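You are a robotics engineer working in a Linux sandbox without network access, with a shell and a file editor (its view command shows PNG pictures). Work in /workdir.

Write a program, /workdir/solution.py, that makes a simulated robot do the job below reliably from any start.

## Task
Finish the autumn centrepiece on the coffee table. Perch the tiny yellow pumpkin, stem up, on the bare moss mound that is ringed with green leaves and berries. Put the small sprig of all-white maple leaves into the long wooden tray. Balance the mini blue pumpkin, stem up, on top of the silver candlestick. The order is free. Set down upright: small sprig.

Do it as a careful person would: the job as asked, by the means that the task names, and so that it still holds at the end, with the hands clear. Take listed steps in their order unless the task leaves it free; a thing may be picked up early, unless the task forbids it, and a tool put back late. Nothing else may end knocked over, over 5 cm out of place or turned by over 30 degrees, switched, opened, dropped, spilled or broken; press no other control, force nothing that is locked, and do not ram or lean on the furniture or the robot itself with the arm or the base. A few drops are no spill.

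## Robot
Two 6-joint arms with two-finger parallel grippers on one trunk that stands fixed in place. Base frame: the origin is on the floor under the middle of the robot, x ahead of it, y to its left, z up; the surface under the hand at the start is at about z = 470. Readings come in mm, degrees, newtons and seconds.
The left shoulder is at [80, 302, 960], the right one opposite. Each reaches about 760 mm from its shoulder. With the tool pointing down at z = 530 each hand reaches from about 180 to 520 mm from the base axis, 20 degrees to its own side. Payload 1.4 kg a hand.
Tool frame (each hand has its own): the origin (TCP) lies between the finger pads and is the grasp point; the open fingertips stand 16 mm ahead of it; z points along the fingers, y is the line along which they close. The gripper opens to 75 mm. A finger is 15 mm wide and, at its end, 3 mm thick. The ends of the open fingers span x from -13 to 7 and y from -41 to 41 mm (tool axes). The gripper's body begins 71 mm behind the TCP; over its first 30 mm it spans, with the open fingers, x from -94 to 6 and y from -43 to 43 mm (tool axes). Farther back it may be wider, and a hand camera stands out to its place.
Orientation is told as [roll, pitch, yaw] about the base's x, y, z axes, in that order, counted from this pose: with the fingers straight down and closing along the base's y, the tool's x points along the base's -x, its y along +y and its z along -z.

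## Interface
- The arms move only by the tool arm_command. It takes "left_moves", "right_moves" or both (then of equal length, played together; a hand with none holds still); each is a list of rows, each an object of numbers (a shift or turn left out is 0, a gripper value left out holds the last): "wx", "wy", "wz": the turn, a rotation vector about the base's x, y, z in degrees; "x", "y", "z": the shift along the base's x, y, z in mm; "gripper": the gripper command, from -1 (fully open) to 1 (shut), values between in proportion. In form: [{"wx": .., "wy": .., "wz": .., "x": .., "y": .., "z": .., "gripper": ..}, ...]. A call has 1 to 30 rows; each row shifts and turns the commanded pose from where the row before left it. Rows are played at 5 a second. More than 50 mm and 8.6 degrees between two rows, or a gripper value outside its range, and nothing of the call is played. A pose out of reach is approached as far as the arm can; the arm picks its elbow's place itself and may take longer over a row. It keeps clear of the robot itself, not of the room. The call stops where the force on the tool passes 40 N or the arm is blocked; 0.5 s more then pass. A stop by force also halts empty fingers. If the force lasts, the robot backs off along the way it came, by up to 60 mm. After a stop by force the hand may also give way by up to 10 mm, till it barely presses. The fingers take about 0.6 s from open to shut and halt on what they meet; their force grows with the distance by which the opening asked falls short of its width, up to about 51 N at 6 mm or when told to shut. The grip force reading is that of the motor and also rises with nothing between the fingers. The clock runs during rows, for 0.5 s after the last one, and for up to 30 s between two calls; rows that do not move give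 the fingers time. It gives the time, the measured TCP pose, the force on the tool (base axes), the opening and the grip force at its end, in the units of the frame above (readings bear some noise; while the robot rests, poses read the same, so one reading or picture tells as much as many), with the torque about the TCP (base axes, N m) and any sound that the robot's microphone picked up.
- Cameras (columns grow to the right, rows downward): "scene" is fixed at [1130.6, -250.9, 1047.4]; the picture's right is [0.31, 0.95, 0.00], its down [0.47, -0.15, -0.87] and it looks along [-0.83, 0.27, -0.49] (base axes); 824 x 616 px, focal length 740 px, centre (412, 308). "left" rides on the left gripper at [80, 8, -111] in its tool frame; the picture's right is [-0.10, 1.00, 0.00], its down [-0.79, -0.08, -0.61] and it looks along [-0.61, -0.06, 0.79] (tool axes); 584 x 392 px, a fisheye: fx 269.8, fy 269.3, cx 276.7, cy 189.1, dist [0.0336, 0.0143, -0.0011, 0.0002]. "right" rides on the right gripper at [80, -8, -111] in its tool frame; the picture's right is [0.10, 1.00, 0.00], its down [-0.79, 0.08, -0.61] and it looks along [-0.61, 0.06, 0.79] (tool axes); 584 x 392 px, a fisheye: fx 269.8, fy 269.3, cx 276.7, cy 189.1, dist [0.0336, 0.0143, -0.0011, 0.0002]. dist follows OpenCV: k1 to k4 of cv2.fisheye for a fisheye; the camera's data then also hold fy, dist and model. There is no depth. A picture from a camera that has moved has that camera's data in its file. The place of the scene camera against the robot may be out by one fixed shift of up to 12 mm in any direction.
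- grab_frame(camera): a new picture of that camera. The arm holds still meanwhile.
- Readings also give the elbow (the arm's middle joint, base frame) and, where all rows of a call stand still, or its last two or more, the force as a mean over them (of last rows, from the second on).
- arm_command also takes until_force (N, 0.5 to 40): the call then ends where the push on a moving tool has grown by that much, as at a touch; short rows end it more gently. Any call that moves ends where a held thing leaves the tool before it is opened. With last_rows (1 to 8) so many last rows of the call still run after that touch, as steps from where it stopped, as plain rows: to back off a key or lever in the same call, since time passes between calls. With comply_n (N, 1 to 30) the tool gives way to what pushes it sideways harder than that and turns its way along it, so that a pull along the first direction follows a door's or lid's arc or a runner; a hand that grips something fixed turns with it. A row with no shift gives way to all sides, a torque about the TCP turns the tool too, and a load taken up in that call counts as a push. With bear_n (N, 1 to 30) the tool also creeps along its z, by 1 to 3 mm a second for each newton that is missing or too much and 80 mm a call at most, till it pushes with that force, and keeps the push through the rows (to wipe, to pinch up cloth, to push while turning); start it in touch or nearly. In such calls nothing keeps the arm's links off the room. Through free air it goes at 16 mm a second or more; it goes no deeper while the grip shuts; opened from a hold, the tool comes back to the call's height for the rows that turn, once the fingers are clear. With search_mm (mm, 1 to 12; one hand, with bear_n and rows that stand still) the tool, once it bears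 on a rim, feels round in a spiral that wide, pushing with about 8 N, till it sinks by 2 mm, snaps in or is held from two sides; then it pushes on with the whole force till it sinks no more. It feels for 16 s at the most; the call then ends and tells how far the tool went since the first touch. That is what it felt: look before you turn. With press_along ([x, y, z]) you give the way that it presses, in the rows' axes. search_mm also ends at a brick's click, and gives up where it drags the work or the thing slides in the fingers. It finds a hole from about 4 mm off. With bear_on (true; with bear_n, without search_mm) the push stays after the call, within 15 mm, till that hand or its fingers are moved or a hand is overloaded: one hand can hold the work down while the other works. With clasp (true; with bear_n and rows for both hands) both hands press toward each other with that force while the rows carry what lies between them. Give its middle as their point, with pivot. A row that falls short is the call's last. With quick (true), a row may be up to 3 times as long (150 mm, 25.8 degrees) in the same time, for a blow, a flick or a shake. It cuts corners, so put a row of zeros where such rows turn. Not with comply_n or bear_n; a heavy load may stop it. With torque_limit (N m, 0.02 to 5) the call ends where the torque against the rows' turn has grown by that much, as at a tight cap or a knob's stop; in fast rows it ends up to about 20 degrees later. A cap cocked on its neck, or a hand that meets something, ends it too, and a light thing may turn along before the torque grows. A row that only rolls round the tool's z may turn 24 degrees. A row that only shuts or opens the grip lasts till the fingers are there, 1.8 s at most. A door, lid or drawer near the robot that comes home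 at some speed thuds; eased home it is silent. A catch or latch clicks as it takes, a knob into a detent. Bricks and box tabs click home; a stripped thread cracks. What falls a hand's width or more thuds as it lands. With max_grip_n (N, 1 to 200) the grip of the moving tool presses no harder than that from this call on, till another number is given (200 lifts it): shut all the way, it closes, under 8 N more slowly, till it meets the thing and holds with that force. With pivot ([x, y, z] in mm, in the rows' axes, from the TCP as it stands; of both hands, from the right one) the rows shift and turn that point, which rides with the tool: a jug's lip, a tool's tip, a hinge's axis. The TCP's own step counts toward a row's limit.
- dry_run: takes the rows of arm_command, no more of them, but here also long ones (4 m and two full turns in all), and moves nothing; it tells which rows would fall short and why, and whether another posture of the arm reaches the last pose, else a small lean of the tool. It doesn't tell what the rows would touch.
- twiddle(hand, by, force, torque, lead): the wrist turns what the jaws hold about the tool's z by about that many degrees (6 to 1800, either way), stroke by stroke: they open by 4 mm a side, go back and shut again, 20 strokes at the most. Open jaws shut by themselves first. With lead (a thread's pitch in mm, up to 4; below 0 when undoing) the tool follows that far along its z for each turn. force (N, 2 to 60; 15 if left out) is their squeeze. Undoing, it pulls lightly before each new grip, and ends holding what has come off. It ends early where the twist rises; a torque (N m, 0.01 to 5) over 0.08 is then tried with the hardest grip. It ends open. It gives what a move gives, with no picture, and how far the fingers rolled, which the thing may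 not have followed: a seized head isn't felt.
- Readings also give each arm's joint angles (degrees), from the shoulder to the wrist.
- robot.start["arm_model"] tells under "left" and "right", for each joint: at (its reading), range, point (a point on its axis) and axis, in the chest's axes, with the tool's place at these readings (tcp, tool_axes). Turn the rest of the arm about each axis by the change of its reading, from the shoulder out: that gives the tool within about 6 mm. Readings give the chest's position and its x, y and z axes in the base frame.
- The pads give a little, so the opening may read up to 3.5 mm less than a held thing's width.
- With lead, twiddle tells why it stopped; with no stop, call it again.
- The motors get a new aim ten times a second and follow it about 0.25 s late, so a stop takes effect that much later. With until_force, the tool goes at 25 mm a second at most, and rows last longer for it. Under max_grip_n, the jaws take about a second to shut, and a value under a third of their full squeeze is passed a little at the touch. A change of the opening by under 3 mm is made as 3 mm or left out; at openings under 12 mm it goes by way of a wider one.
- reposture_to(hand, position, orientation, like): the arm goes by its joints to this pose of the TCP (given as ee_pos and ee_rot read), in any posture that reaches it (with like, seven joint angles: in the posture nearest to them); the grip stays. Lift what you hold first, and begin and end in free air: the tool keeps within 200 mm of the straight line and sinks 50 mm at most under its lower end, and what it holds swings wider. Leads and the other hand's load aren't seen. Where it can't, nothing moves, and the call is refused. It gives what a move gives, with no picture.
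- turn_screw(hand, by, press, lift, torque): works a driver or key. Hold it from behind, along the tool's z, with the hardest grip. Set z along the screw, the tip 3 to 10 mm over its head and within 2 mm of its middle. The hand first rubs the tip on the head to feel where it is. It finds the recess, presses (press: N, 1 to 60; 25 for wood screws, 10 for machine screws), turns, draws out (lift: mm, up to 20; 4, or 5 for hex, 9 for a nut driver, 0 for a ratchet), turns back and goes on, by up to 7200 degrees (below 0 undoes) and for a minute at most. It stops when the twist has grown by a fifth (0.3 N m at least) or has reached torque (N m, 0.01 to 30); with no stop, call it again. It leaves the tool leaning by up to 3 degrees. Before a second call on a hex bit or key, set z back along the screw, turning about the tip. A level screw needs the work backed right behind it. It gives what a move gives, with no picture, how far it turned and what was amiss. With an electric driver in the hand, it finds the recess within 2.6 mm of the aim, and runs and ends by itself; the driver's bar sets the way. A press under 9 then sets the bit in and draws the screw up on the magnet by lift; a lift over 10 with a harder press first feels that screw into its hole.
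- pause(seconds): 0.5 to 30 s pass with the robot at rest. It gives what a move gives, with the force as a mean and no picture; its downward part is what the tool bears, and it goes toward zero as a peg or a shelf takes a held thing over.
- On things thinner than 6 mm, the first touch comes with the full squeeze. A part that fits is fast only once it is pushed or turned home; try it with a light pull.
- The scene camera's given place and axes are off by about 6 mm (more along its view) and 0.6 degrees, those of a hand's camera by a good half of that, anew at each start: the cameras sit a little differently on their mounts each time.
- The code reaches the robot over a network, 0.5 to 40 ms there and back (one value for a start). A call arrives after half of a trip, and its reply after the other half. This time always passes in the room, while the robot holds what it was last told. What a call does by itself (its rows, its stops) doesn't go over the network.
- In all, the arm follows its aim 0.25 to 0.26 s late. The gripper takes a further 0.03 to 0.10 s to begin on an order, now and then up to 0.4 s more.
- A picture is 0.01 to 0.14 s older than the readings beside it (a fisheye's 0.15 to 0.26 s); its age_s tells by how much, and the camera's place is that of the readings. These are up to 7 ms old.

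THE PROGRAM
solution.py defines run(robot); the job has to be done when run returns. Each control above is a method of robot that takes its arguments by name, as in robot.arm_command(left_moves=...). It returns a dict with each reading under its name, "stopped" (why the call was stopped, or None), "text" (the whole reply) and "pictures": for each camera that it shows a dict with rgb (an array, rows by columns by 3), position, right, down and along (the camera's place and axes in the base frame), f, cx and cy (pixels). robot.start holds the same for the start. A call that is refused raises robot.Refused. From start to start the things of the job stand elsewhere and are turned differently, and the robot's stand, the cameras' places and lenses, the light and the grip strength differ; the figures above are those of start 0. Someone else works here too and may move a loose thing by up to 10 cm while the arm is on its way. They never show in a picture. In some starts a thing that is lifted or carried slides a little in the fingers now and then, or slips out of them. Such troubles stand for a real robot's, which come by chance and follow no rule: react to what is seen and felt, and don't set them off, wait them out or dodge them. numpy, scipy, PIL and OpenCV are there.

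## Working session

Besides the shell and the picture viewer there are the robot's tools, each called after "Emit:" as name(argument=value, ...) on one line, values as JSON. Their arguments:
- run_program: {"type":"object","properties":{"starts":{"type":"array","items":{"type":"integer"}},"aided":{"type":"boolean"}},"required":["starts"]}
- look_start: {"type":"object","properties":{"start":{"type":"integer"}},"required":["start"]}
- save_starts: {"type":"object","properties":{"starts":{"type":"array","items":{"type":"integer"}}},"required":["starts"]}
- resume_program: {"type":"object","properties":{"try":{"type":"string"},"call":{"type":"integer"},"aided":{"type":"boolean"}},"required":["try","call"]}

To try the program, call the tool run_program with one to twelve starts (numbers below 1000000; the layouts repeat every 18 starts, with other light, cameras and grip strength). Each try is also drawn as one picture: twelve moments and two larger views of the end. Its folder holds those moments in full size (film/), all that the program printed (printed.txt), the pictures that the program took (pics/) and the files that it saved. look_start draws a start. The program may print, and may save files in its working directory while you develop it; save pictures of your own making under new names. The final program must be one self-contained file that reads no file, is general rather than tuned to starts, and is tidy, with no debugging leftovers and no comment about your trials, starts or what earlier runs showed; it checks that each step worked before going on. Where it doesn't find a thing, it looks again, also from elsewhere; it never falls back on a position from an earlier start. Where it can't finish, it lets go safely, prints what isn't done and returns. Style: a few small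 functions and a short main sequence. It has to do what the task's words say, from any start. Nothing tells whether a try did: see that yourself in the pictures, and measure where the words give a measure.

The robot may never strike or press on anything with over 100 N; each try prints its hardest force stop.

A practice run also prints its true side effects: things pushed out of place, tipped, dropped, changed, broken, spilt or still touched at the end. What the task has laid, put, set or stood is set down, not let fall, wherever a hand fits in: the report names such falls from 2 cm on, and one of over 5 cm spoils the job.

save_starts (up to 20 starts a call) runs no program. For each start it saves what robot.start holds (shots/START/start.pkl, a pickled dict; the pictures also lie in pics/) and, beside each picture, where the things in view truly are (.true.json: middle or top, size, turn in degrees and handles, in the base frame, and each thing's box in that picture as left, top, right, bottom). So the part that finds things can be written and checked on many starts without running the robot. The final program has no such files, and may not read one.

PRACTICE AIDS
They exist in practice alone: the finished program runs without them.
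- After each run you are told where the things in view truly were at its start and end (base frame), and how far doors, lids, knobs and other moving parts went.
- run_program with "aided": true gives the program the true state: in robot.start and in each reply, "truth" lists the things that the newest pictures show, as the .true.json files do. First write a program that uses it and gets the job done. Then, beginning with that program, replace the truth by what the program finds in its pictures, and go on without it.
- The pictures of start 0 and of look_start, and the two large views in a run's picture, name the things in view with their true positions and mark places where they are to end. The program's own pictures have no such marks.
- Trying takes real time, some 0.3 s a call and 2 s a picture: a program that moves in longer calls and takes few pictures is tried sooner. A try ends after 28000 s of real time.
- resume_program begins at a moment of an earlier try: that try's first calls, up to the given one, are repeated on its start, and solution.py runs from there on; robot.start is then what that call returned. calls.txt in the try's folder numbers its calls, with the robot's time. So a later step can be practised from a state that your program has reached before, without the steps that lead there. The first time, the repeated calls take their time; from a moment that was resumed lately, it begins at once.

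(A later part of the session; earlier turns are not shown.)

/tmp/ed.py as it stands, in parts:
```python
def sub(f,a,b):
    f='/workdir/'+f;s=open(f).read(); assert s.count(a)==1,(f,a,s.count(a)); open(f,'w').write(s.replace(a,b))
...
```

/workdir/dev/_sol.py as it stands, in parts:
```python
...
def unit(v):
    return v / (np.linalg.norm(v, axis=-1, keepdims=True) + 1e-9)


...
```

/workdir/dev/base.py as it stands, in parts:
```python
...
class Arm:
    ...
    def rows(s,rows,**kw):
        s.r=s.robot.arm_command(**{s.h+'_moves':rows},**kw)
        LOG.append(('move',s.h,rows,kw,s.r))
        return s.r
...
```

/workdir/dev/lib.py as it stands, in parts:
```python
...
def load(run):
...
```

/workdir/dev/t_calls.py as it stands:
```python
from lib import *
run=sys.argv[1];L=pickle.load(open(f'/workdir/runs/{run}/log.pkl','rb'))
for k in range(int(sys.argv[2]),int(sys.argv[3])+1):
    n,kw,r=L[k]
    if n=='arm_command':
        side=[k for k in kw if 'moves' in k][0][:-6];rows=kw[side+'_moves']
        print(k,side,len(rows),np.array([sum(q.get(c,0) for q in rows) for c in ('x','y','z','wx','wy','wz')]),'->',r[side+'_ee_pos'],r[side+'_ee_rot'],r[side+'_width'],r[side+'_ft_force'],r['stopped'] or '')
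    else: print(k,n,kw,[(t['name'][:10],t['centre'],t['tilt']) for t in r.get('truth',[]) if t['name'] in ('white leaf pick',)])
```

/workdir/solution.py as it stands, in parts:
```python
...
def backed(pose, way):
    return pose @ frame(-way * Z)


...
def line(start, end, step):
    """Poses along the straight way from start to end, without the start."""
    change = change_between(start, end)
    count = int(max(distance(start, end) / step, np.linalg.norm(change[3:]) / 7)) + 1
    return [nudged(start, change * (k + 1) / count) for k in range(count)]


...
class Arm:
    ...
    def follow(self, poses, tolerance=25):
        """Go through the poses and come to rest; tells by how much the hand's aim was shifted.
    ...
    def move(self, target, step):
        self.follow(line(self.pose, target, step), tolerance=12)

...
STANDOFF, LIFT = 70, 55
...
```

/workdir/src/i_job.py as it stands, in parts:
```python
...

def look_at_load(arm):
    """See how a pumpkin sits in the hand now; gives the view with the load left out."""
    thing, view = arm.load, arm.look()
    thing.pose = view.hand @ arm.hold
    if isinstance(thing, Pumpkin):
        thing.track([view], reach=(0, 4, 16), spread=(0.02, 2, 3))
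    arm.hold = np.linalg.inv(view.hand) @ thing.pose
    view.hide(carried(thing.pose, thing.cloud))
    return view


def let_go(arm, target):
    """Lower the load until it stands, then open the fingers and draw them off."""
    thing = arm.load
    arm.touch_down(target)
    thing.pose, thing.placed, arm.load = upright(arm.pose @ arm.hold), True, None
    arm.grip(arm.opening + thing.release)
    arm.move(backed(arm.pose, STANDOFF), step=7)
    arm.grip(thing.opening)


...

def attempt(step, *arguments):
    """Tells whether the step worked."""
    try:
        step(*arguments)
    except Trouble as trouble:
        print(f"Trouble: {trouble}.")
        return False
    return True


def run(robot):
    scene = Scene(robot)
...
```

Emit:
run_program(starts=[3617,3612,3614], aided=true)

```text
start 3617: the program ran to its end; ended at 479 s after 276 calls; force stops 0; side effects: none; picture: runs/037_start3617/film.png
truly, at the start (base frame, mm): tiny yellow pumpkin middle [296.0, 446.0, 494.0], turned 163.0 degrees; moss mound with leaves and berries middle [579.0, 396.0, 538.0], turned -90.0 degrees; white leaf pick middle [329.0, 314.0, 530.0], turned 7.0 degrees; mini pumpkin middle [277.0, 132.0, 500.0], turned 174.0 degrees; candlestick middle [297.0, 16.0, 540.0], turned 121.0 degrees; large acorn middle [500.0, 366.0, 491.0], turned 53.0 degrees; pine cone middle [511.0, 425.0, 502.0], turned 160.0 degrees; pine cone middle [512.0, 312.0, 502.0], turned -90.0 degrees; pine cone middle [501.0, 68.0, 497.0], turned -40.0 degrees; pine cone middle [512.0, 27.0, 502.0], turned 10.0 degrees; pine cone middle [515.0, 182.0, 502.0], turned -40.0 degrees; small mint pumpkin middle [579.0, -21.0, 567.0], turned -90.0 degrees; pine cone middle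 [502.0, 141.0, 499.0], turned -90.0 degrees; pine cone middle [515.0, -73.0, 502.0], turned 60.0 degrees; pearl pumpkin middle [569.0, 102.0, 548.0], turned -90.0 degrees; pine cone middle [656.0, 429.0, 502.0], turned 50.0 degrees
truly, at the end (base frame, mm): tiny yellow pumpkin middle [585.0, 387.0, 568.0], turned 74.0 degrees; moss mound with leaves and berries middle [580.0, 396.0, 538.0], turned -90.0 degrees; white leaf pick middle [561.0, 250.0, 538.0], turned 2.0 degrees; centre tray top [581.0, 112.0, 478.0], turned -90.0 degrees; mini pumpkin middle [294.0, 15.0, 640.0], turned 137.0 degrees; candlestick middle [297.0, 16.0, 540.0], turned 121.0 degrees; pine cone middle [511.0, 425.0, 502.0], turned 160.0 degrees; large acorn middle [500.0, 366.0, 491.0], turned 53.0 degrees; pine cone middle [512.0, 312.0, 502.0], turned -90.0 degrees
Trouble: the white sprig is not where it should be.
Trouble: the yellow pumpkin slipped out of the fingers.
Trouble: the left arm did not get where it was sent.

start 3612: the program ran to its end; ended at 359 s after 213 calls; force stops 0; side effects: none; picture: runs/037_start3612/film.png
truly, at the start (base frame, mm): tiny yellow pumpkin middle [391.0, 307.0, 494.0], turned -62.0 degrees; moss mound with leaves and berries middle [546.0, 219.0, 538.0], turned -90.0 degrees; white leaf pick middle [344.0, 37.0, 530.0], turned -156.0 degrees; mini pumpkin middle [337.0, -103.0, 500.0], turned -70.0 degrees; candlestick middle [327.0, -321.0, 540.0], turned 98.0 degrees; small mint pumpkin middle [546.0, -198.0, 567.0], turned -90.0 degrees; pine cone middle [479.0, 135.0, 502.0], turned -90.0 degrees; large acorn middle [467.0, 189.0, 491.0], turned 53.0 degrees; pine cone middle [478.0, 248.0, 502.0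], turned 160.0 degrees; pearl pumpkin middle [536.0, -76.0, 548.0], turned -90.0 degrees; pine cone middle [482.0, 5.0, 502.0], turned -40.0 degrees; pine cone middle [479.0, -151.0, 502.0], turned 10.0 degrees; pine cone middle [468.0, -109.0, 497.0], turned -40.0 degrees; pine cone middle [469.0, -36.0, 499.0], turned -90.0 degrees; pine cone middle [482.0, -250.0, 502.0], turned 60.0 degrees; low moss mound with white leaves middle [556.0, -196.0, 541.0], turned -90.0 degrees
truly, at the end (base frame, mm): tiny yellow pumpkin middle [556.0, 213.0, 568.0], turned -80.0 degrees; moss mound with leaves and berries middle [546.0, 218.0, 538.0], turned -90.0 degrees; white leaf pick middle [542.0, -311.0, 538.0], turned 164.0 degrees; centre tray top [548.0, -65.0, 478.0], turned -90.0 degrees; mini pumpkin middle [323.0, -322.0, 640.0], turned -120.0 degrees; candlestick middle [327.0, -321.0, 540.0], turned 98.0 degrees; pine cone middle [487.0, -370.0, 502.0], turned 110.0 degrees; large acorn middle [471.0, -312.0, 491.0], turned 127.0 degrees; pine cone middle [478.0, 248.0, 502.0], turned 160.0 degrees; pine cone middle [482.0, -250.0, 502.0], turned 60.0 degrees
Trouble: the right arm did not get where it was sent.

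start 3614: the program ran to its end; ended at 357 s after 209 calls; force stops 0; side effects: none; picture: runs/037_start3614/film.png
truly, at the start (base frame, mm): tiny yellow pumpkin middle [268.0, 26.0, 494.0], turned -43.0 degrees; moss mound with leaves and berries middle [579.0, 20.0, 538.0], turned -90.0 degrees; white leaf pick middle [326.0, -161.0, 530.0], turned 42.0 degrees; centre tray top [581.0, -264.0, 478.0], turned -90.0 degrees; mini pumpkin middle [299.0, -287.0, 500.0], turned -119.0 degrees; candlestick middle [345.0, -427.0, 540.0], turned -38.0 degrees; small mint pumpkin middle [579.0, -397.0, 567.0], turned -90.0 degrees; pine cone middle [501.0, -308.0, 497.0], turned -40.0 degrees; pine cone middle [512.0, -349.0, 502.0], turned 10.0 degrees; pearl pumpkin middle [569.0, -274.0, 548.0], turned -90.0 degrees; pine cone middle [502.0, -235.0, 499.0], turned -90.0 degrees; pine cone middle [515.0, -194.0, 502.0], turned -40.0 degrees; large acorn middle [500.0, -10.0, 491.0], turned 53.0 degrees; pine cone middle [511.0, 49.0, 502.0], turned 160.0 degrees; pine cone middle [515.0, -449.0, 502.0], turned 60.0 degrees; pine cone middle [512.0, -64.0, 502.0], turned -90.0 degrees
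truly, at the end (base frame, mm): tiny yellow pumpkin middle [593.0, 12.0, 569.0], turned 10.0 degrees; moss mound with leaves and berries middle [579.0, 19.0, 538.0], turned -90.0 degrees; white leaf pick middle [559.0, -522.0, 538.0], turned 15.0 degrees; centre tray top [581.0, -264.0, 478.0], turned -90.0 degrees; mini pumpkin middle [342.0, -428.0, 640.0], turned -143.0 degrees; candlestick middle [345.0, -427.0, 540.0], turned -38.0 degrees; large acorn middle [504.0, -511.0, 491.0], turned 127.0 degrees; pine cone middle [515.0, -449.0, 502.0], turned 60.0 degrees; small mint pumpkin middle [579.0, -397.0, 567.0], turned -90.0 degrees; pine cone middle [520.0, -569.0, 502.0], turned 110.0 degrees; pine cone middle [512.0, -349.0, 502.0], turned 10.0 degrees; pine cone middle [501.0, -308.0, 497.0], turned -40.0 degrees; low moss mound with white leaves middle [589.0, -395.0, 541.0], turned -90.0 degrees; pearl pumpkin middle [569.0, -274.0, 548.0], turned -90.0 degrees; pine cone middle [502.0, -235.0, 499.0], turned -90.0 degrees
Trouble: the blue pumpkin slid in the fingers and was put back.
```

```bash
cd /workdir && for s in 3617 3612 3614; do echo == $s; grep -A9 "INJECT" runs/037_start$s/notes.txt | cut -c1-180 | grep -v "candlestick\|moss mound\|planned\|back_off"; done
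```

```text
== 3617
101 INJECT slide yellow pumpkin 13 46.1 [ 4.7  1.7 13.2]
102 STOPPED stopped in row 3 (left hand): the held thing left the tool; the commanded pose is now the measured one
102 TROUBLE pick_up the yellow pumpkin slipped out of the fingers
125    off by 5.8 {} 13
130 > understand
130    white sprig True [565.8 249.2 472.1] 0.55
130    yellow pumpkin True [296.5 452.4 469.2] 0.90
130    blue pumpkin True [273.5 131.1 469.9] 0.85
--
175 INJECT slide blue pumpkin 9 56.9 [2.1 0.1 8.4]
177   track blue pumpkin [273.6 130.8 479.8] moved [  0.7   0.4 -10.4] m 0.73 err [-3.4 -2.2 -0.2] tilt 0 w 56.9
177 PUT BACK [ 2.2  0.8 10.2]
177 > touch_down left
183   sank [-4.9  4.6 -9.4  0.8  0.9  0. ] foot [267.7 135.4 469.8] [-0.3, 0.8, -3.8] [-39.5  79.1 107.1 -31.6  -4.1  20.1]
185    off by 13.8 {'tolerance': 12} 11
185 TROUBLE pick_up the left arm did not get where it was sent
186    off by 9.3 {} 9
== 3612
78 INJECT slide yellow pumpkin 13 45.3 [ 2.2 -1.2 13. ]
80   track yellow pumpkin [379.1 306.6 485.5] moved [-0.  -1.4 -6.6] m 0.62 err [-12.9  -1.4   9.5] tilt 4 w 44.3
82   track yellow pumpkin [548.7 211.6 593.6] moved [-0.  -0.1 -0.2] m 0.54 err [-14.3   0.6   6.6] tilt 4 w 44.3
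84   track yellow pumpkin [545.8 209.1 583.7] moved [-0.  -0.  -0.1] m 0.62 err [-14.2   1.1   6.7] tilt 4 w 44.3
86   track yellow pumpkin [542.2 210.2 566.3] moved [-0. -0. -0.] m 0.56 err [-13.8   1.2   6.3] tilt 4 w 44.3
--
112 INJECT slide blue pumpkin 13 57.6 [-1.3 -1.  13.8]
114   track blue pumpkin [ 327.7 -106.2  487.9] moved [-0.4  0.5 -7.3] m 0.52 err [-9.3 -3.2  7.9] tilt 0 w 57.6
114 PUT BACK [1.5 0.6 7.1]
114 > touch_down right
121   sank [ -4.4  -4.2 -10.2  -0.9   1.   -0.1] foot [ 323.6 -110.6  477.9] [0.5, 1.3, -4.7] [ 36.   78.9  92.3 -17.2   0.9  -4.3]
123    off by 13.6 {'tolerance': 12} 10
123 TROUBLE pick_up the right arm did not get where it was sent
125    off by 10.6 {} 9
== 3614
75 INJECT slide yellow pumpkin 13 44.3 [-2.6  1.3 13.6]
77   track yellow pumpkin [262.   38.4 485.9] moved [-1.3  0.  -5.1] m 0.57 err [-3.  11.4  4.9] tilt 0 w 44.3
79   track yellow pumpkin [582.3  13.5 594.5] moved [0.5 0.9 0.8] m 0.41 err [-14.7   9.5   2.5] tilt 2 w 43.4
81   track yellow pumpkin [576.9  17.7 578.9] moved [0.4 0.6 0.2] m 0.48 err [-14.1   9.7   2.9] tilt 1 w 43.4
83   track yellow pumpkin [582.6  13.7 569.5] moved [0.3 0.4 0.2] m 0.43 err [-14.4   9.7   2.5] tilt 2 w 43.4
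--
107 INJECT slide blue pumpkin 9 58.0 [ 1.   0.2 10.4]
109   track blue pumpkin [ 289.8 -289.1  484.4] moved [ 0.  -0.3 -8. ] m 0.77 err [-8.2 -1.1  3.4] tilt 0 w 58.0
109 PUT BACK [ 1.7 -0.3  7.8]
109 > touch_down right
117   sank [ -5.5   0.3 -10.1  -0.1   1.3  -0. ] foot [ 284.4 -288.1  474.5] [-1.8, -0.3, -3.3] [  3.1  80.8 114.1 -41.1  -0.4   2.9]
119    off by 10.2 {'tolerance': 12} 10
120 TROUBLE pick_up the blue pumpkin slid in the fingers and was put back
122    off by 9.6 {} 11
```

```bash
cd /workdir/dev && python t_calls.py 037_start3612 113 125 | cut -c1-150; python t_calls.py 037_start3617 176 186 | cut -c1-150; echo; grep -h "sank" ../runs/03[45]*/notes.txt | awk '{$1="";print}' | grep "foot \[ *[0-9.]* *-*[0-9.]* *6[01]" | cut -c1-170
```

```text
113 right 3 [-1.4 -1.  10.  -0.2  0.3 -0. ] -> [329.1, -105.2, 520.0] [-0.1, -12.3, 41.4] 57.6 [0.8, 0.9, -3.9] 
114 grab_frame {'camera': 'right'} [('white leaf', [542.0, -311.0, 538.0], 0)]
115 right 2 [-5.5 -4.9 -9.6 -0.7  0.9 -0.1] -> [330.9, -104.4, 518.7] [-0.1, -12.4, 41.3] 57.6 [-1.3, 0.2, 3.4] 
116 right 2 [ 1.   0.2 -2.  -0.1 -0.1 -0. ] -> [329.1, -106.2, 514.8] [0.0, -12.0, 41.3] 57.6 [-1.1, -0.4, 2.6] 
117 right 2 [-0.5 -0.4 -3.8 -0.2  0.1 -0. ] -> [330.2, -105.2, 512.4] [-0.3, -12.0, 41.3] 57.6 [-1.6, 0.4, 3.5] 
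118 right 2 [ 1.5  0.9 -2.4  0.2 -0.1  0. ] -> [332.0, -104.3, 509.5] [-0.2, -12.1, 41.3] 57.6 [-2.5, -1.1, 3.5] 
119 right 2 [ 1.8  1.5 -2.9  0.2 -0.3 -0. ] -> [332.7, -103.8, 509.1] [-0.2, -12.1, 41.3] 57.6 [-1.1, -0.5, 5.8] 
120 right 2 [ 0.1  0.2 -2.   0.1 -0.1 -0. ] -> [332.6, -103.5, 509.0] [-0.2, -11.9, 41.3] 57.6 [-2.0, -1.5, 9.0] 
121 right 1 [ 0.   0.  13.5  0.   0.   0. ] -> [324.7, -109.4, 509.8] [-0.1, -10.9, 41.3] 57.6 [0.5, 1.3, -4.7] 
122 right 2 [0 0 0 0 0 0] -> [324.7, -109.5, 509.7] [-0.1, -10.9, 41.3] 71.6 [-0.3, 0.2, -2.8] 
123 right 11 [-6.5 -7.3 75.8  0.2 -0.4  0. ] -> [322.9, -112.4, 586.6] [-0.2, -12.4, 41.3] 71.6 [1.3, 0.8, -2.1] 
124 left 2 [0. 0. 0. 0. 0. 0.] -> [292.5, 490.4, 806.2] [0.5, -4.9, 21.7] 65.2 [2.9, 0.3, -0.6] 
125 right 10 [  5.    3.6 149.5   0.7  -1.    0. ] -> [328.9, -109.4, 736.0] [-0.3, -13.3, 41.4] 71.6 [1.3, 1.2, -3.1] 
176 left 3 [-1.4  1.2  9.9  0.2  0.3  0. ] -> [267.5, 127.8, 515.9] [-1.1, -14.4, -56.3] 56.9 [1.1, 1.1, -3.6] 
177 grab_frame {'camera': 'left'} [('white leaf', [561.0, 250.0, 538.0], 0)]
178 left 2 [-5.8  4.7 -7.7  0.7  0.9  0.1] -> [267.9, 128.1, 514.7] [-1.2, -14.4, -56.2] 56.9 [-0.3, 0.4, 3.6] 
179 left 2 [-0.2 -0.3 -2.   0.1  0.   0. ] -> [266.7, 128.8, 511.9] [-1.3, -13.7, -56.3] 56.9 [0.2, 0.5, 2.3] 
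180 left 2 [ 1.8 -1.8 -2.6 -0.3 -0.3  0.1] -> [269.3, 127.5, 509.0] [-1.2, -14.1, -56.2] 56.9 [0.6, -0.6, 2.5] 
181 left 2 [-0.1 -0.3 -2.9 -0.1 -0.1  0. ] -> [267.9, 127.8, 506.6] [-1.3, -13.9, -56.2] 56.9 [-0.2, 0.8, 4.0] 
182 left 2 [ 1.3 -1.3 -2.4 -0.2 -0.3  0. ] -> [269.3, 126.6, 505.3] [-1.2, -14.1, -56.2] 56.9 [0.3, 1.0, 4.7] 
183 left 1 [0. 0. 9. 0. 0. 0.] -> [262.5, 132.4, 506.3] [-1.4, -13.2, -56.2] 56.9 [-0.3, 0.8, -3.8] 
184 left 2 [0 0 0 0 0 0] -> [263.0, 132.0, 506.2] [-1.5, -13.3, -56.1] 70.8 [-0.2, -0.1, -2.9] 
185 left 12 [-0.6  9.6 74.5 -0.5 -0.5 -0.2] -> [264.6, 136.9, 582.7] [-1.0, -14.6, -56.0] 70.8 [0.9, -1.0, -3.2] 
186 left 10 [  5.2  -4.  153.   -0.6  -0.7  -0. ] -> [271.5, 135.1, 736.2] [-0.7, -15.6, -56.2] 70.8 [0.8, -2.3, -5.1] 

 sank [ 1. -0.2 -12.9 0. 0.3 -0. ] foot [463.7 260.6 536.9] [1.9, 0.0, -0.9] [ -5. 67.3 96.7 -17.6 -5.3 15.1]
 sank [ -3.6 -0.3 -18.6 -0.3 0.9 0. ] foot [ 283.6 -256.4 608.3] [1.2, 0.6, -3.7] [ 17.7 47.2 121.8 -3. -0. -12.3]
 sank [ -0.1 -0.5 -13.7 -0.2 0.1 -0.6] foot [464.9 260.9 538.2] [3.1, -1.5, -1.3] [ -4.8 67.2 95.9 -16.3 -5.1 14.8]
 sank [-0.4 -0.3 -9.9 -0.3 0.1 0.3] foot [ 290.9 -254.7 610.8] [1.2, -0.4, -0.8] [ 16.3 47.1 131.7 -22.1 6.7 -32.9]
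 sank [ -0.3 -0.5 -10. -0.2 0.2 -0. ] foot [ 342.3 -211.3 613.6] [-1.7, 0.7, 0.3] [ 17.2 49. 116.8 -11.3 0.6 -2.9]
 sank [ 0.9 -1. -13.2 -0.1 -0.1 -0. ] foot [ 331.5 -339.2 611.8] [1.3, -0.3, -1.2] [ -8.1 46.9 123.5 -16. -0.4 2. ]
 sank [ 1.6 -0.9 -10.5 0.1 -0.2 -0.2] foot [397.7 51.1 611.2] [3.2, -2.8, -1.2] [-36.1 61.8 79.3 13.2 -1. 3.7]
 sank [ 2. -0.5 -8.4 -0.1 -0. -0.1] foot [616.2 210.7 540.9] [3.7, -0.7, 0.3] [ -6.9 88.1 45.5 2.5 -13. 21.2]
 sank [ -3.6 -0.2 -13.2 -0.1 1.1 -0.1] foot [ 403.4 -269.6 610.8] [1.2, 0.6, 0.0] [ 5. 53.6 101.5 -1.6 1.1 -5. ]
 sank [ -0.4 0.7 -11.7 0.1 0.3 -0. ] foot [ 297.2 -459. 614.3] [-1.4, -0.3, -0.6] [-34.6 48.9 118.2 -12.9 -3.1 14.9]
 sank [ 0.2 0.1 -14.1 -0.2 -0.2 -0.1] foot [ 615.6 -360.4 475.3] [0.7, -0.2, 0.9] [ -0.8 85.4 44.8 17.5 -12.5 -16.8]
 sank [ 5.5 -1.2 -7.5 -0.2 -0.7 -0. ] foot [637.2 160.2 539.9] [9.4, -1.7, -5.3] [-12.5 92.9 36.2 0.2 -5.4 7. ]
 sank [ -2. -0.9 -12.4 -0.4 0.7 -0. ] foot [ 327.9 -184.2 612.2] [1.4, 0.9, 0.3] [ 25.1 53.9 101.9 10.2 0. -4.8]
 sank [ 1.9 0.4 -12.8 -0. -0.1 -0.1] foot [ 617.6 -217.3 475.4] [4.8, 1.7, -0.3] [ 12.7 87.6 41.3 17.1 -10.3 -23.4]
 sank [ 0.4 1.1 -9. -0.1 0.3 -0.1] foot [ 428.3 -165.7 614.5] [3.0, 0.9, -1.3] [20.1 60.2 86.1 7.7 -0. 0.1]
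 sank [ -6.3 -2.1 -12.7 -0.4 1. -0. ] foot [ 241.1 -289.8 610.7] [0.6, 1.0, -3.6] [ 14.6 47.7 131.7 -12.8 -0. -55.4]
 sank [ 2. -0. -11.7 0.2 -0.2 -0.4] foot [ 387.7 -248.4 613.2] [2.4, -0.6, -3.0] [ 8.8 49.7 116.6 -20.3 0.4 -1.6]
 sank [-1.1 -0. -8. -0.2 0.4 0.2] foot [ 604.5 -311.5 481. ] [6.0, 1.7, -1.1] [ 3.3 83.2 49.7 15.3 -13.5 -12.6]
 sank [ -2.2 0.5 -15.4 0.1 -0.2 -0.3] foot [612.4 213.2 541. ] [3.7, -0.1, -0.8] [ -6.9 87.7 40.7 12.6 -10.8 21.9]
 sank [ -1. 1.3 -12.2 0.1 -0.1 0. ] foot [ 348.7 -284. 615.1] [1.4, -0.3, 1.8] [ 1.7 48.4 117.7 -12.4 -0.4 1.8]
 sank [ 1.7 -3.2 -13.5 -0.4 -0.3 0. ] foot [294. -43.1 611.6] [2.5, -4.7, -2.3] [-56.2 60.5 80.7 13.1 -1.1 3.8]
 sank [ 1.1 0.3 -10.9 -0. -0.3 -0.2] foot [ 323.4 -319.2 612.5] [-0.9, -1.1, -0.3] [ -4.8 47.3 124.3 -17. -3.2 14.8]
 sank [ 2.3 -0.4 -13.1 -0.2 -0.3 -0.1] foot [ 611.7 -266.9 476.4] [2.9, 0.3, -0.6] [ 6.2 76.2 74.5 -18. -6.2 -21.9]
 sank [ 3.6 -1.2 -7.5 -0. -1.4 -0.1] foot [618.6 260.4 544.7] [7.7, 0.3, -3.8] [-2.8 89.3 38. 13.7 -8.4 16.8]
 sank [ 0.1 0.8 -11.5 -0.1 -0.2 0.3] foot [ 405. -220.4 611.4] [-0.5, -0.5, 0.1] [ 12.4 53.2 102.3 -1.6 -0.5 2.5]
 sank [ 1.6 -1.4 -8.5 -0.2 -0.4 0.3] foot [ 560.7 -516.6 477.9] [9.6, -3.8, -3.9] [-18.5 90.5 35.1 29.7 -13. -41.3]
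 sank [ 0.6 -2. -14.6 -0.2 -0.3 0.2] foot [ 340.4 -427. 610.4] [-0.4, 0.1, 1.3] [-24. 49.5 113.8 -8.8 0.8 -3.8]
 sank [ -2. 0.6 -14.6 -0.3 0.7 0.2] foot [ 410.3 -213.6 608.4] [0.1, 0.1, 2.2] [ 15.1 51.8 103.4 -1.4 0.9 -4.6]
 sank [ -0.6 -0.9 -15. 0.4 0.4 -0. ] foot [232.6 25.7 609.8] [2.3, -3.1, -0.4] [-61.2 63.4 79.1 35. 2. 8.6]
 sank [-0.6 0.4 -5.4 -0.2 0.7 -0.1] foot [561.9 247.8 478.5] [11.4, 1.4, -3.5] [ 0.8 86.8 42. 34.2 -16.5 -11.4]
```

```bash
cd /workdir/dev && cat > t_rel2.py <<'E'
from lib import *
R=[]
for run in sorted(os.listdir('/workdir/runs')):
    if run[:3] not in sys.argv[1].split(',') or not os.path.exists(f'/workdir/runs/{run}/log.pkl'): continue
    L=pickle.load(open(f'/workdir/runs/{run}/log.pkl','rb'))
    for k,(n,kw,r) in enumerate(L):
        if n!='arm_command': continue
        side=[q for q in kw if 'moves' in q][0][:-6];rows=kw[side+'_moves']
        if len(rows)==1 and list(rows[0])==['z']:
            p=[np.array(L[j][2][side+'_ee_pos']) for j in (k-1,k,k+1)];w=L[k][2][side+'_width']
            name='sprig' if w<5 else 'yellow' if w<52 else 'blue'
            rad=unit((p[0]-[60,300*(1 if side=='left' else -1),0])*[1,1,0])
            f=[L[j][2][side+'_ft_force'][2] for j in (k-1,k,k+1)]
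            R.append((name,rows[0]['z'],(p[1]-p[0])@rad,(p[1]-p[0])[2],(p[2]-p[1])@rad,(p[2]-p[1])[2],*f,np.linalg.norm((p[0]-[60,300*(1 if side=='left' else -1),0])[:2])))
for name in ('blue','yellow','sprig'):
    A=np.array(sorted(r[1:] for r in R if r[0]==name));print(name,len(A),'relief | rad z in relief | rad z in opening | fz x3 | reach')
    print(A[::max(1,len(A)//int(sys.argv[2]))])
E
python t_rel2.py 034,035,036 12
```

```text
blue 19 relief | rad z in relief | rad z in opening | fz x3 | reach
[[  5.7   0.2   0.3  -0.2   0.    7.4   1.8   0.6 288.3]
 [  5.7   0.1   0.1  -0.6  -0.4   3.3   0.3  -0.9 293.5]
 [  5.8   0.3   0.3   1.9   0.2   7.4   0.3   0.5 292. ]
 [  6.    0.3   0.3  -0.2  -0.1   8.2  -0.3   0.1 263. ]
 [  6.3  -0.1   0.6  -0.1  -0.3   3.9  -1.2   0.7 419.3]
 [  6.4   0.5   0.6   1.6  -0.1   7.7   2.2   1.2 362.6]
 [  6.5   0.2   0.4   0.6  -0.1   7.8   1.3  -0.4 305. ]
 [  6.5   0.3   0.5  -0.9  -0.5   7.   -1.2  -2.  271.1]
 [  6.6   0.2   0.5  -1.1  -0.8   4.6  -1.3   0.  393.9]
 [  6.7   0.1   0.6  -0.6  -0.1  12.7  -0.8  -1.7 237.5]
 [  7.   -0.6   0.8  -4.9  -1.2   7.2  -3.   -0.1 331.8]
 [  7.2   0.2   0.5   1.7   0.2  10.7  -0.6  -0.1 286.3]
 [  7.3  -0.    0.8  -1.1   0.1   8.6  -3.7  -2.7 231.5]
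 [  7.4   0.3   0.6  -0.2  -0.4   5.6  -2.3   0.5 421.6]
 [  7.4  -2.2   0.1   0.3  -0.1  12.3  -3.6  -2.2 183.9]
 [  7.5   0.1   0.5   0.    0.1   6.7   0.1   0.4 355.2]
 [  7.6   0.1   0.4   0.1  -0.7   6.6   0.   -1.8 346. ]
 [  7.6   0.5   0.8  -0.1  -0.1   6.1  -1.    0.  370.1]
 [  7.6   0.    0.6  -4.   -2.2   4.   -0.4  -1.7 329.1]]
yellow 20 relief | rad z in relief | rad z in opening | fz x3 | reach
[[  4.5  -0.2   0.5  -0.3  -0.5   4.   -5.3  -0.2 591.5]
 [  5.2  -0.1   0.1  -0.    0.    4.6  -3.4  -0.7 593.3]
 [  5.5  -0.4   0.2  -1.5  -1.5   4.1   0.3  -1.  562.2]
 [  5.6   0.3   0.3  -2.5  -1.4   6.3  -0.7  -0.3 493.8]
 [  5.9   0.4   0.5  -0.2  -0.3   4.8  -1.2   0.5 528.2]
 [  6.2   0.7   0.7  -0.3  -0.1   6.5  -0.9   0.4 403.3]
 [  6.4   0.1   0.1  -2.4  -1.5   5.2  -6.9   0.  571.7]
 [  6.5   0.6   0.7  -3.3  -1.1   5.   -1.3   0.4 403.9]
 [  6.6   0.5  -0.2  -0.5  -0.1   5.5  -2.7  -0.6 484.9]
 [  7.2  -0.3   0.3  -0.5  -0.2   4.3  -1.7   0.1 520.7]
 [  7.2   0.1   0.   -0.3  -0.3   4.9  -5.2  -0.5 530.3]
 [  7.5  -0.8  -0.5  -3.4  -2.8   2.9  -3.8  -2.1 557.4]
 [  7.6   0.2  -0.3  -3.2  -2.5   5.   -2.6  -1.2 485.7]
 [  7.7  -0.8  -0.4  -1.7  -0.5   2.2   2.   -1.7 527.6]
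 [  7.8   0.2   0.3  -2.3  -0.8   5.2  -3.2  -0.7 548.6]
 [  8.   -2.2   0.8  -4.3  -4.    5.4  -4.7  -2.7 625.6]
 [  8.1  -0.3  -0.3   0.4   0.    2.3  -3.1  -0.1 545.7]
 [  9.2  -0.2   0.1   0.4  -0.1   5.8  -3.5  -0.2 574.1]
 [  9.7  -1.9  -0.2   0.7   0.6   2.5  -0.8  -0.5 560.3]
 [ 11.   -1.9  -0.4  -1.6  -0.8   3.3  -4.2  -2.7 558.2]]
sprig 20 relief | rad z in relief | rad z in opening | fz x3 | reach
[[  4.7   0.3   0.6  -1.3  -0.8   5.4  -0.6  -0.4 513.3]
 [  4.8   0.1   0.5  -1.8  -1.7   4.4  -1.7  -1.8 573.1]
 [  5.3   0.2   0.5  -0.2  -0.1   3.    0.9  -0.4 572.2]
 [  6.1  -1.9  -1.4  -0.2  -0.4   1.6  -1.1  -0.4 577.7]
 [  6.5  -0.1   0.6  -1.9  -1.8   5.9  -0.3  -0.7 526.3]
 [  7.3  -0.4  -0.4  -3.   -1.1   3.4   2.   -1.2 565.2]
 [  7.6  -0.1   0.4  -4.9  -4.4   5.3  -2.4  -2.8 471.9]
 [  7.6   0.1   0.5  -0.1  -0.1   5.4  -1.2   0.2 494.9]
 [  7.7   0.4   0.6  -0.3  -0.3   4.2  -3.5  -0.7 465.9]
 [  8.3   0.3   0.8  -4.   -3.1   6.5  -1.4  -0.1 418.4]
 [  8.3  -0.1   0.6  -1.3  -1.2   6.5  -1.1  -1.5 505.1]
 [  8.5  -0.8   0.5   0.3  -0.1   2.6  -2.8   1.1 419.2]
 [  8.6   0.6   0.9  -0.1  -0.2  12.1  -1.3  -0.5 356.5]
 [  8.9  -0.9   0.2  -7.   -2.3   5.7  -2.6  -0.8 465.2]
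 [  9.   -0.5   0.1  -0.1   0.    3.3   0.9  -1.7 518.8]
 [  9.2   0.2   0.7   0.2  -0.1   8.2  -2.4   0.2 478.4]
 [  9.7  -0.5   0.8  -0.   -0.2   6.7  -3.9  -0.4 513.6]
 [  9.9  -0.4   0.5   0.2  -0.1   7.3  -2.3  -0.7 550. ]
 [ 10.   -0.4   0.5  -0.3  -0.3   6.9  -1.9  -1.6 513. ]
 [ 12.1  -1.    0.3   0.3   0.3   6.7  -2.6  -0.6 454. ]]
```

```bash
cd /workdir && cat > /tmp/e2.py <<'E'
from ed import *
sub('src/i_job.py','''    arm.move(backed(arm.pose, STANDOFF), step=7)
''','''    arm.follow(line(arm.pose, backed(arm.pose, STANDOFF), step=7))
''')
A='''def attempt(step, *arguments):
    """Tells whether the step worked."""
    try:
        step(*arguments)
    except Trouble as trouble:
        print(f"Trouble: {trouble}.")
        return False
    return True


'''
sub('src/i_job.py',A,'')
sub('src/i_job.py','def look_at_load(arm):',A+'def look_at_load(arm):')
E
PYTHONPATH=/tmp python /tmp/e2.py && dev/mk.sh && wc -l solution.py && awk 'length>120{print FILENAME": "FNR}' solution.py; python -m pyflakes solution.py 2>&1 | head; grep -n "open(\|pickle\|truth\|note(" solution.py; python - <<'E'
import ast,re
s=open('/workdir/solution.py').read();t=ast.parse(s)
names=set()
for n in ast.walk(t):
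    if isinstance(n,(ast.FunctionDef,ast.ClassDef)): names.add(n.name)
    if isinstance(n,ast.Name) and isinstance(n.ctx,ast.Store): names.add(n.id)
    if isinstance(n,ast.Attribute) and isinstance(n.ctx,ast.Store): names.add(n.attr)
print('used once:',[n for n in names if len(re.findall(r'\b'+n+r'\b',s))<2])
E
sed -n '/^# -* the job/,/^def set_down/p' solution.py; cp solution.py /tmp/sol_038.py; rm -rf /tmp/src_038; cp -r src /tmp/src_038
```

```text
1222 solution.py
python3.13: No module named pyflakes
used once: ['run']
# ---------------------------------------------------------------- the job

ROUNDS = 10


def attempt(step, *arguments):
    """Tells whether the step worked."""
    try:
        step(*arguments)
    except Trouble as trouble:
        print(f"Trouble: {trouble}.")
        return False
    return True


def look_at_load(arm):
    """See how a pumpkin sits in the hand now; gives the view with the load left out."""
    thing, view = arm.load, arm.look()
    thing.pose = view.hand @ arm.hold
    if isinstance(thing, Pumpkin):
        thing.track([view], reach=(0, 4, 16), spread=(0.02, 2, 3))
    arm.hold = np.linalg.inv(view.hand) @ thing.pose
    view.hide(carried(thing.pose, thing.cloud))
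    return view


def let_go(arm, target):
    """Lower the load until it stands, then open the fingers and draw them off."""
    thing = arm.load
    arm.touch_down(target)
    thing.pose, thing.placed, arm.load = upright(arm.pose @ arm.hold), True, None
    arm.grip(arm.opening + thing.release)
    arm.follow(line(arm.pose, backed(arm.pose, STANDOFF), step=7))
    arm.grip(thing.opening)


def lift(arm):
    """Raise the load a little. If it has slid toward the fingertips, it is not safe to carry and is put back."""
    thing, stance, hold = arm.load, arm.pose @ arm.hold, arm.hold
    arm.follow(line(arm.pose, raised(arm.pose, 25), step=8), tolerance=40)
    if not attempt(look_at_load, arm) or (arm.hold - hold)[2, 3] > 6:
        let_go(arm, stance @ np.linalg.inv(arm.hold))
        raise Trouble(f"the {thing.name} slid in the fingers and was put back")


def pick_up(scene, thing, way):
    arm, grip, thing.pose = way.arm, way.grip, way.stances[0]
    thing.tried.append((arm, grip.tolist()))
    scene.make_way(arm)
    travel(arm, backed(thing.pose @ grip, STANDOFF), scene.obstacles())
    arm.grip(thing.opening)
    views = []
    for gap in (STANDOFF * 0.7, STANDOFF * 0.3, 0):
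        views.append(arm.look())
        thing.track(views)
        arm.move(backed(thing.pose @ grip, gap), step=8)
    thing.track(views + [arm.look()])
    arm.edge_to(thing.pose @ grip)
    grip = thing.seated(np.linalg.inv(thing.pose) @ arm.pose)
    arm.grip(0, thing.force)
    if not 0.55 * thing.width < arm.opening < thing.width + 8:
        raise Trouble(f"the fingers missed the {thing.name}")
    arm.load, arm.hold = thing, np.linalg.inv(grip)
    thing.lifted, thing.placed = True, False
    lift(arm)


def set_down(scene, arm, stance, support=None):
```

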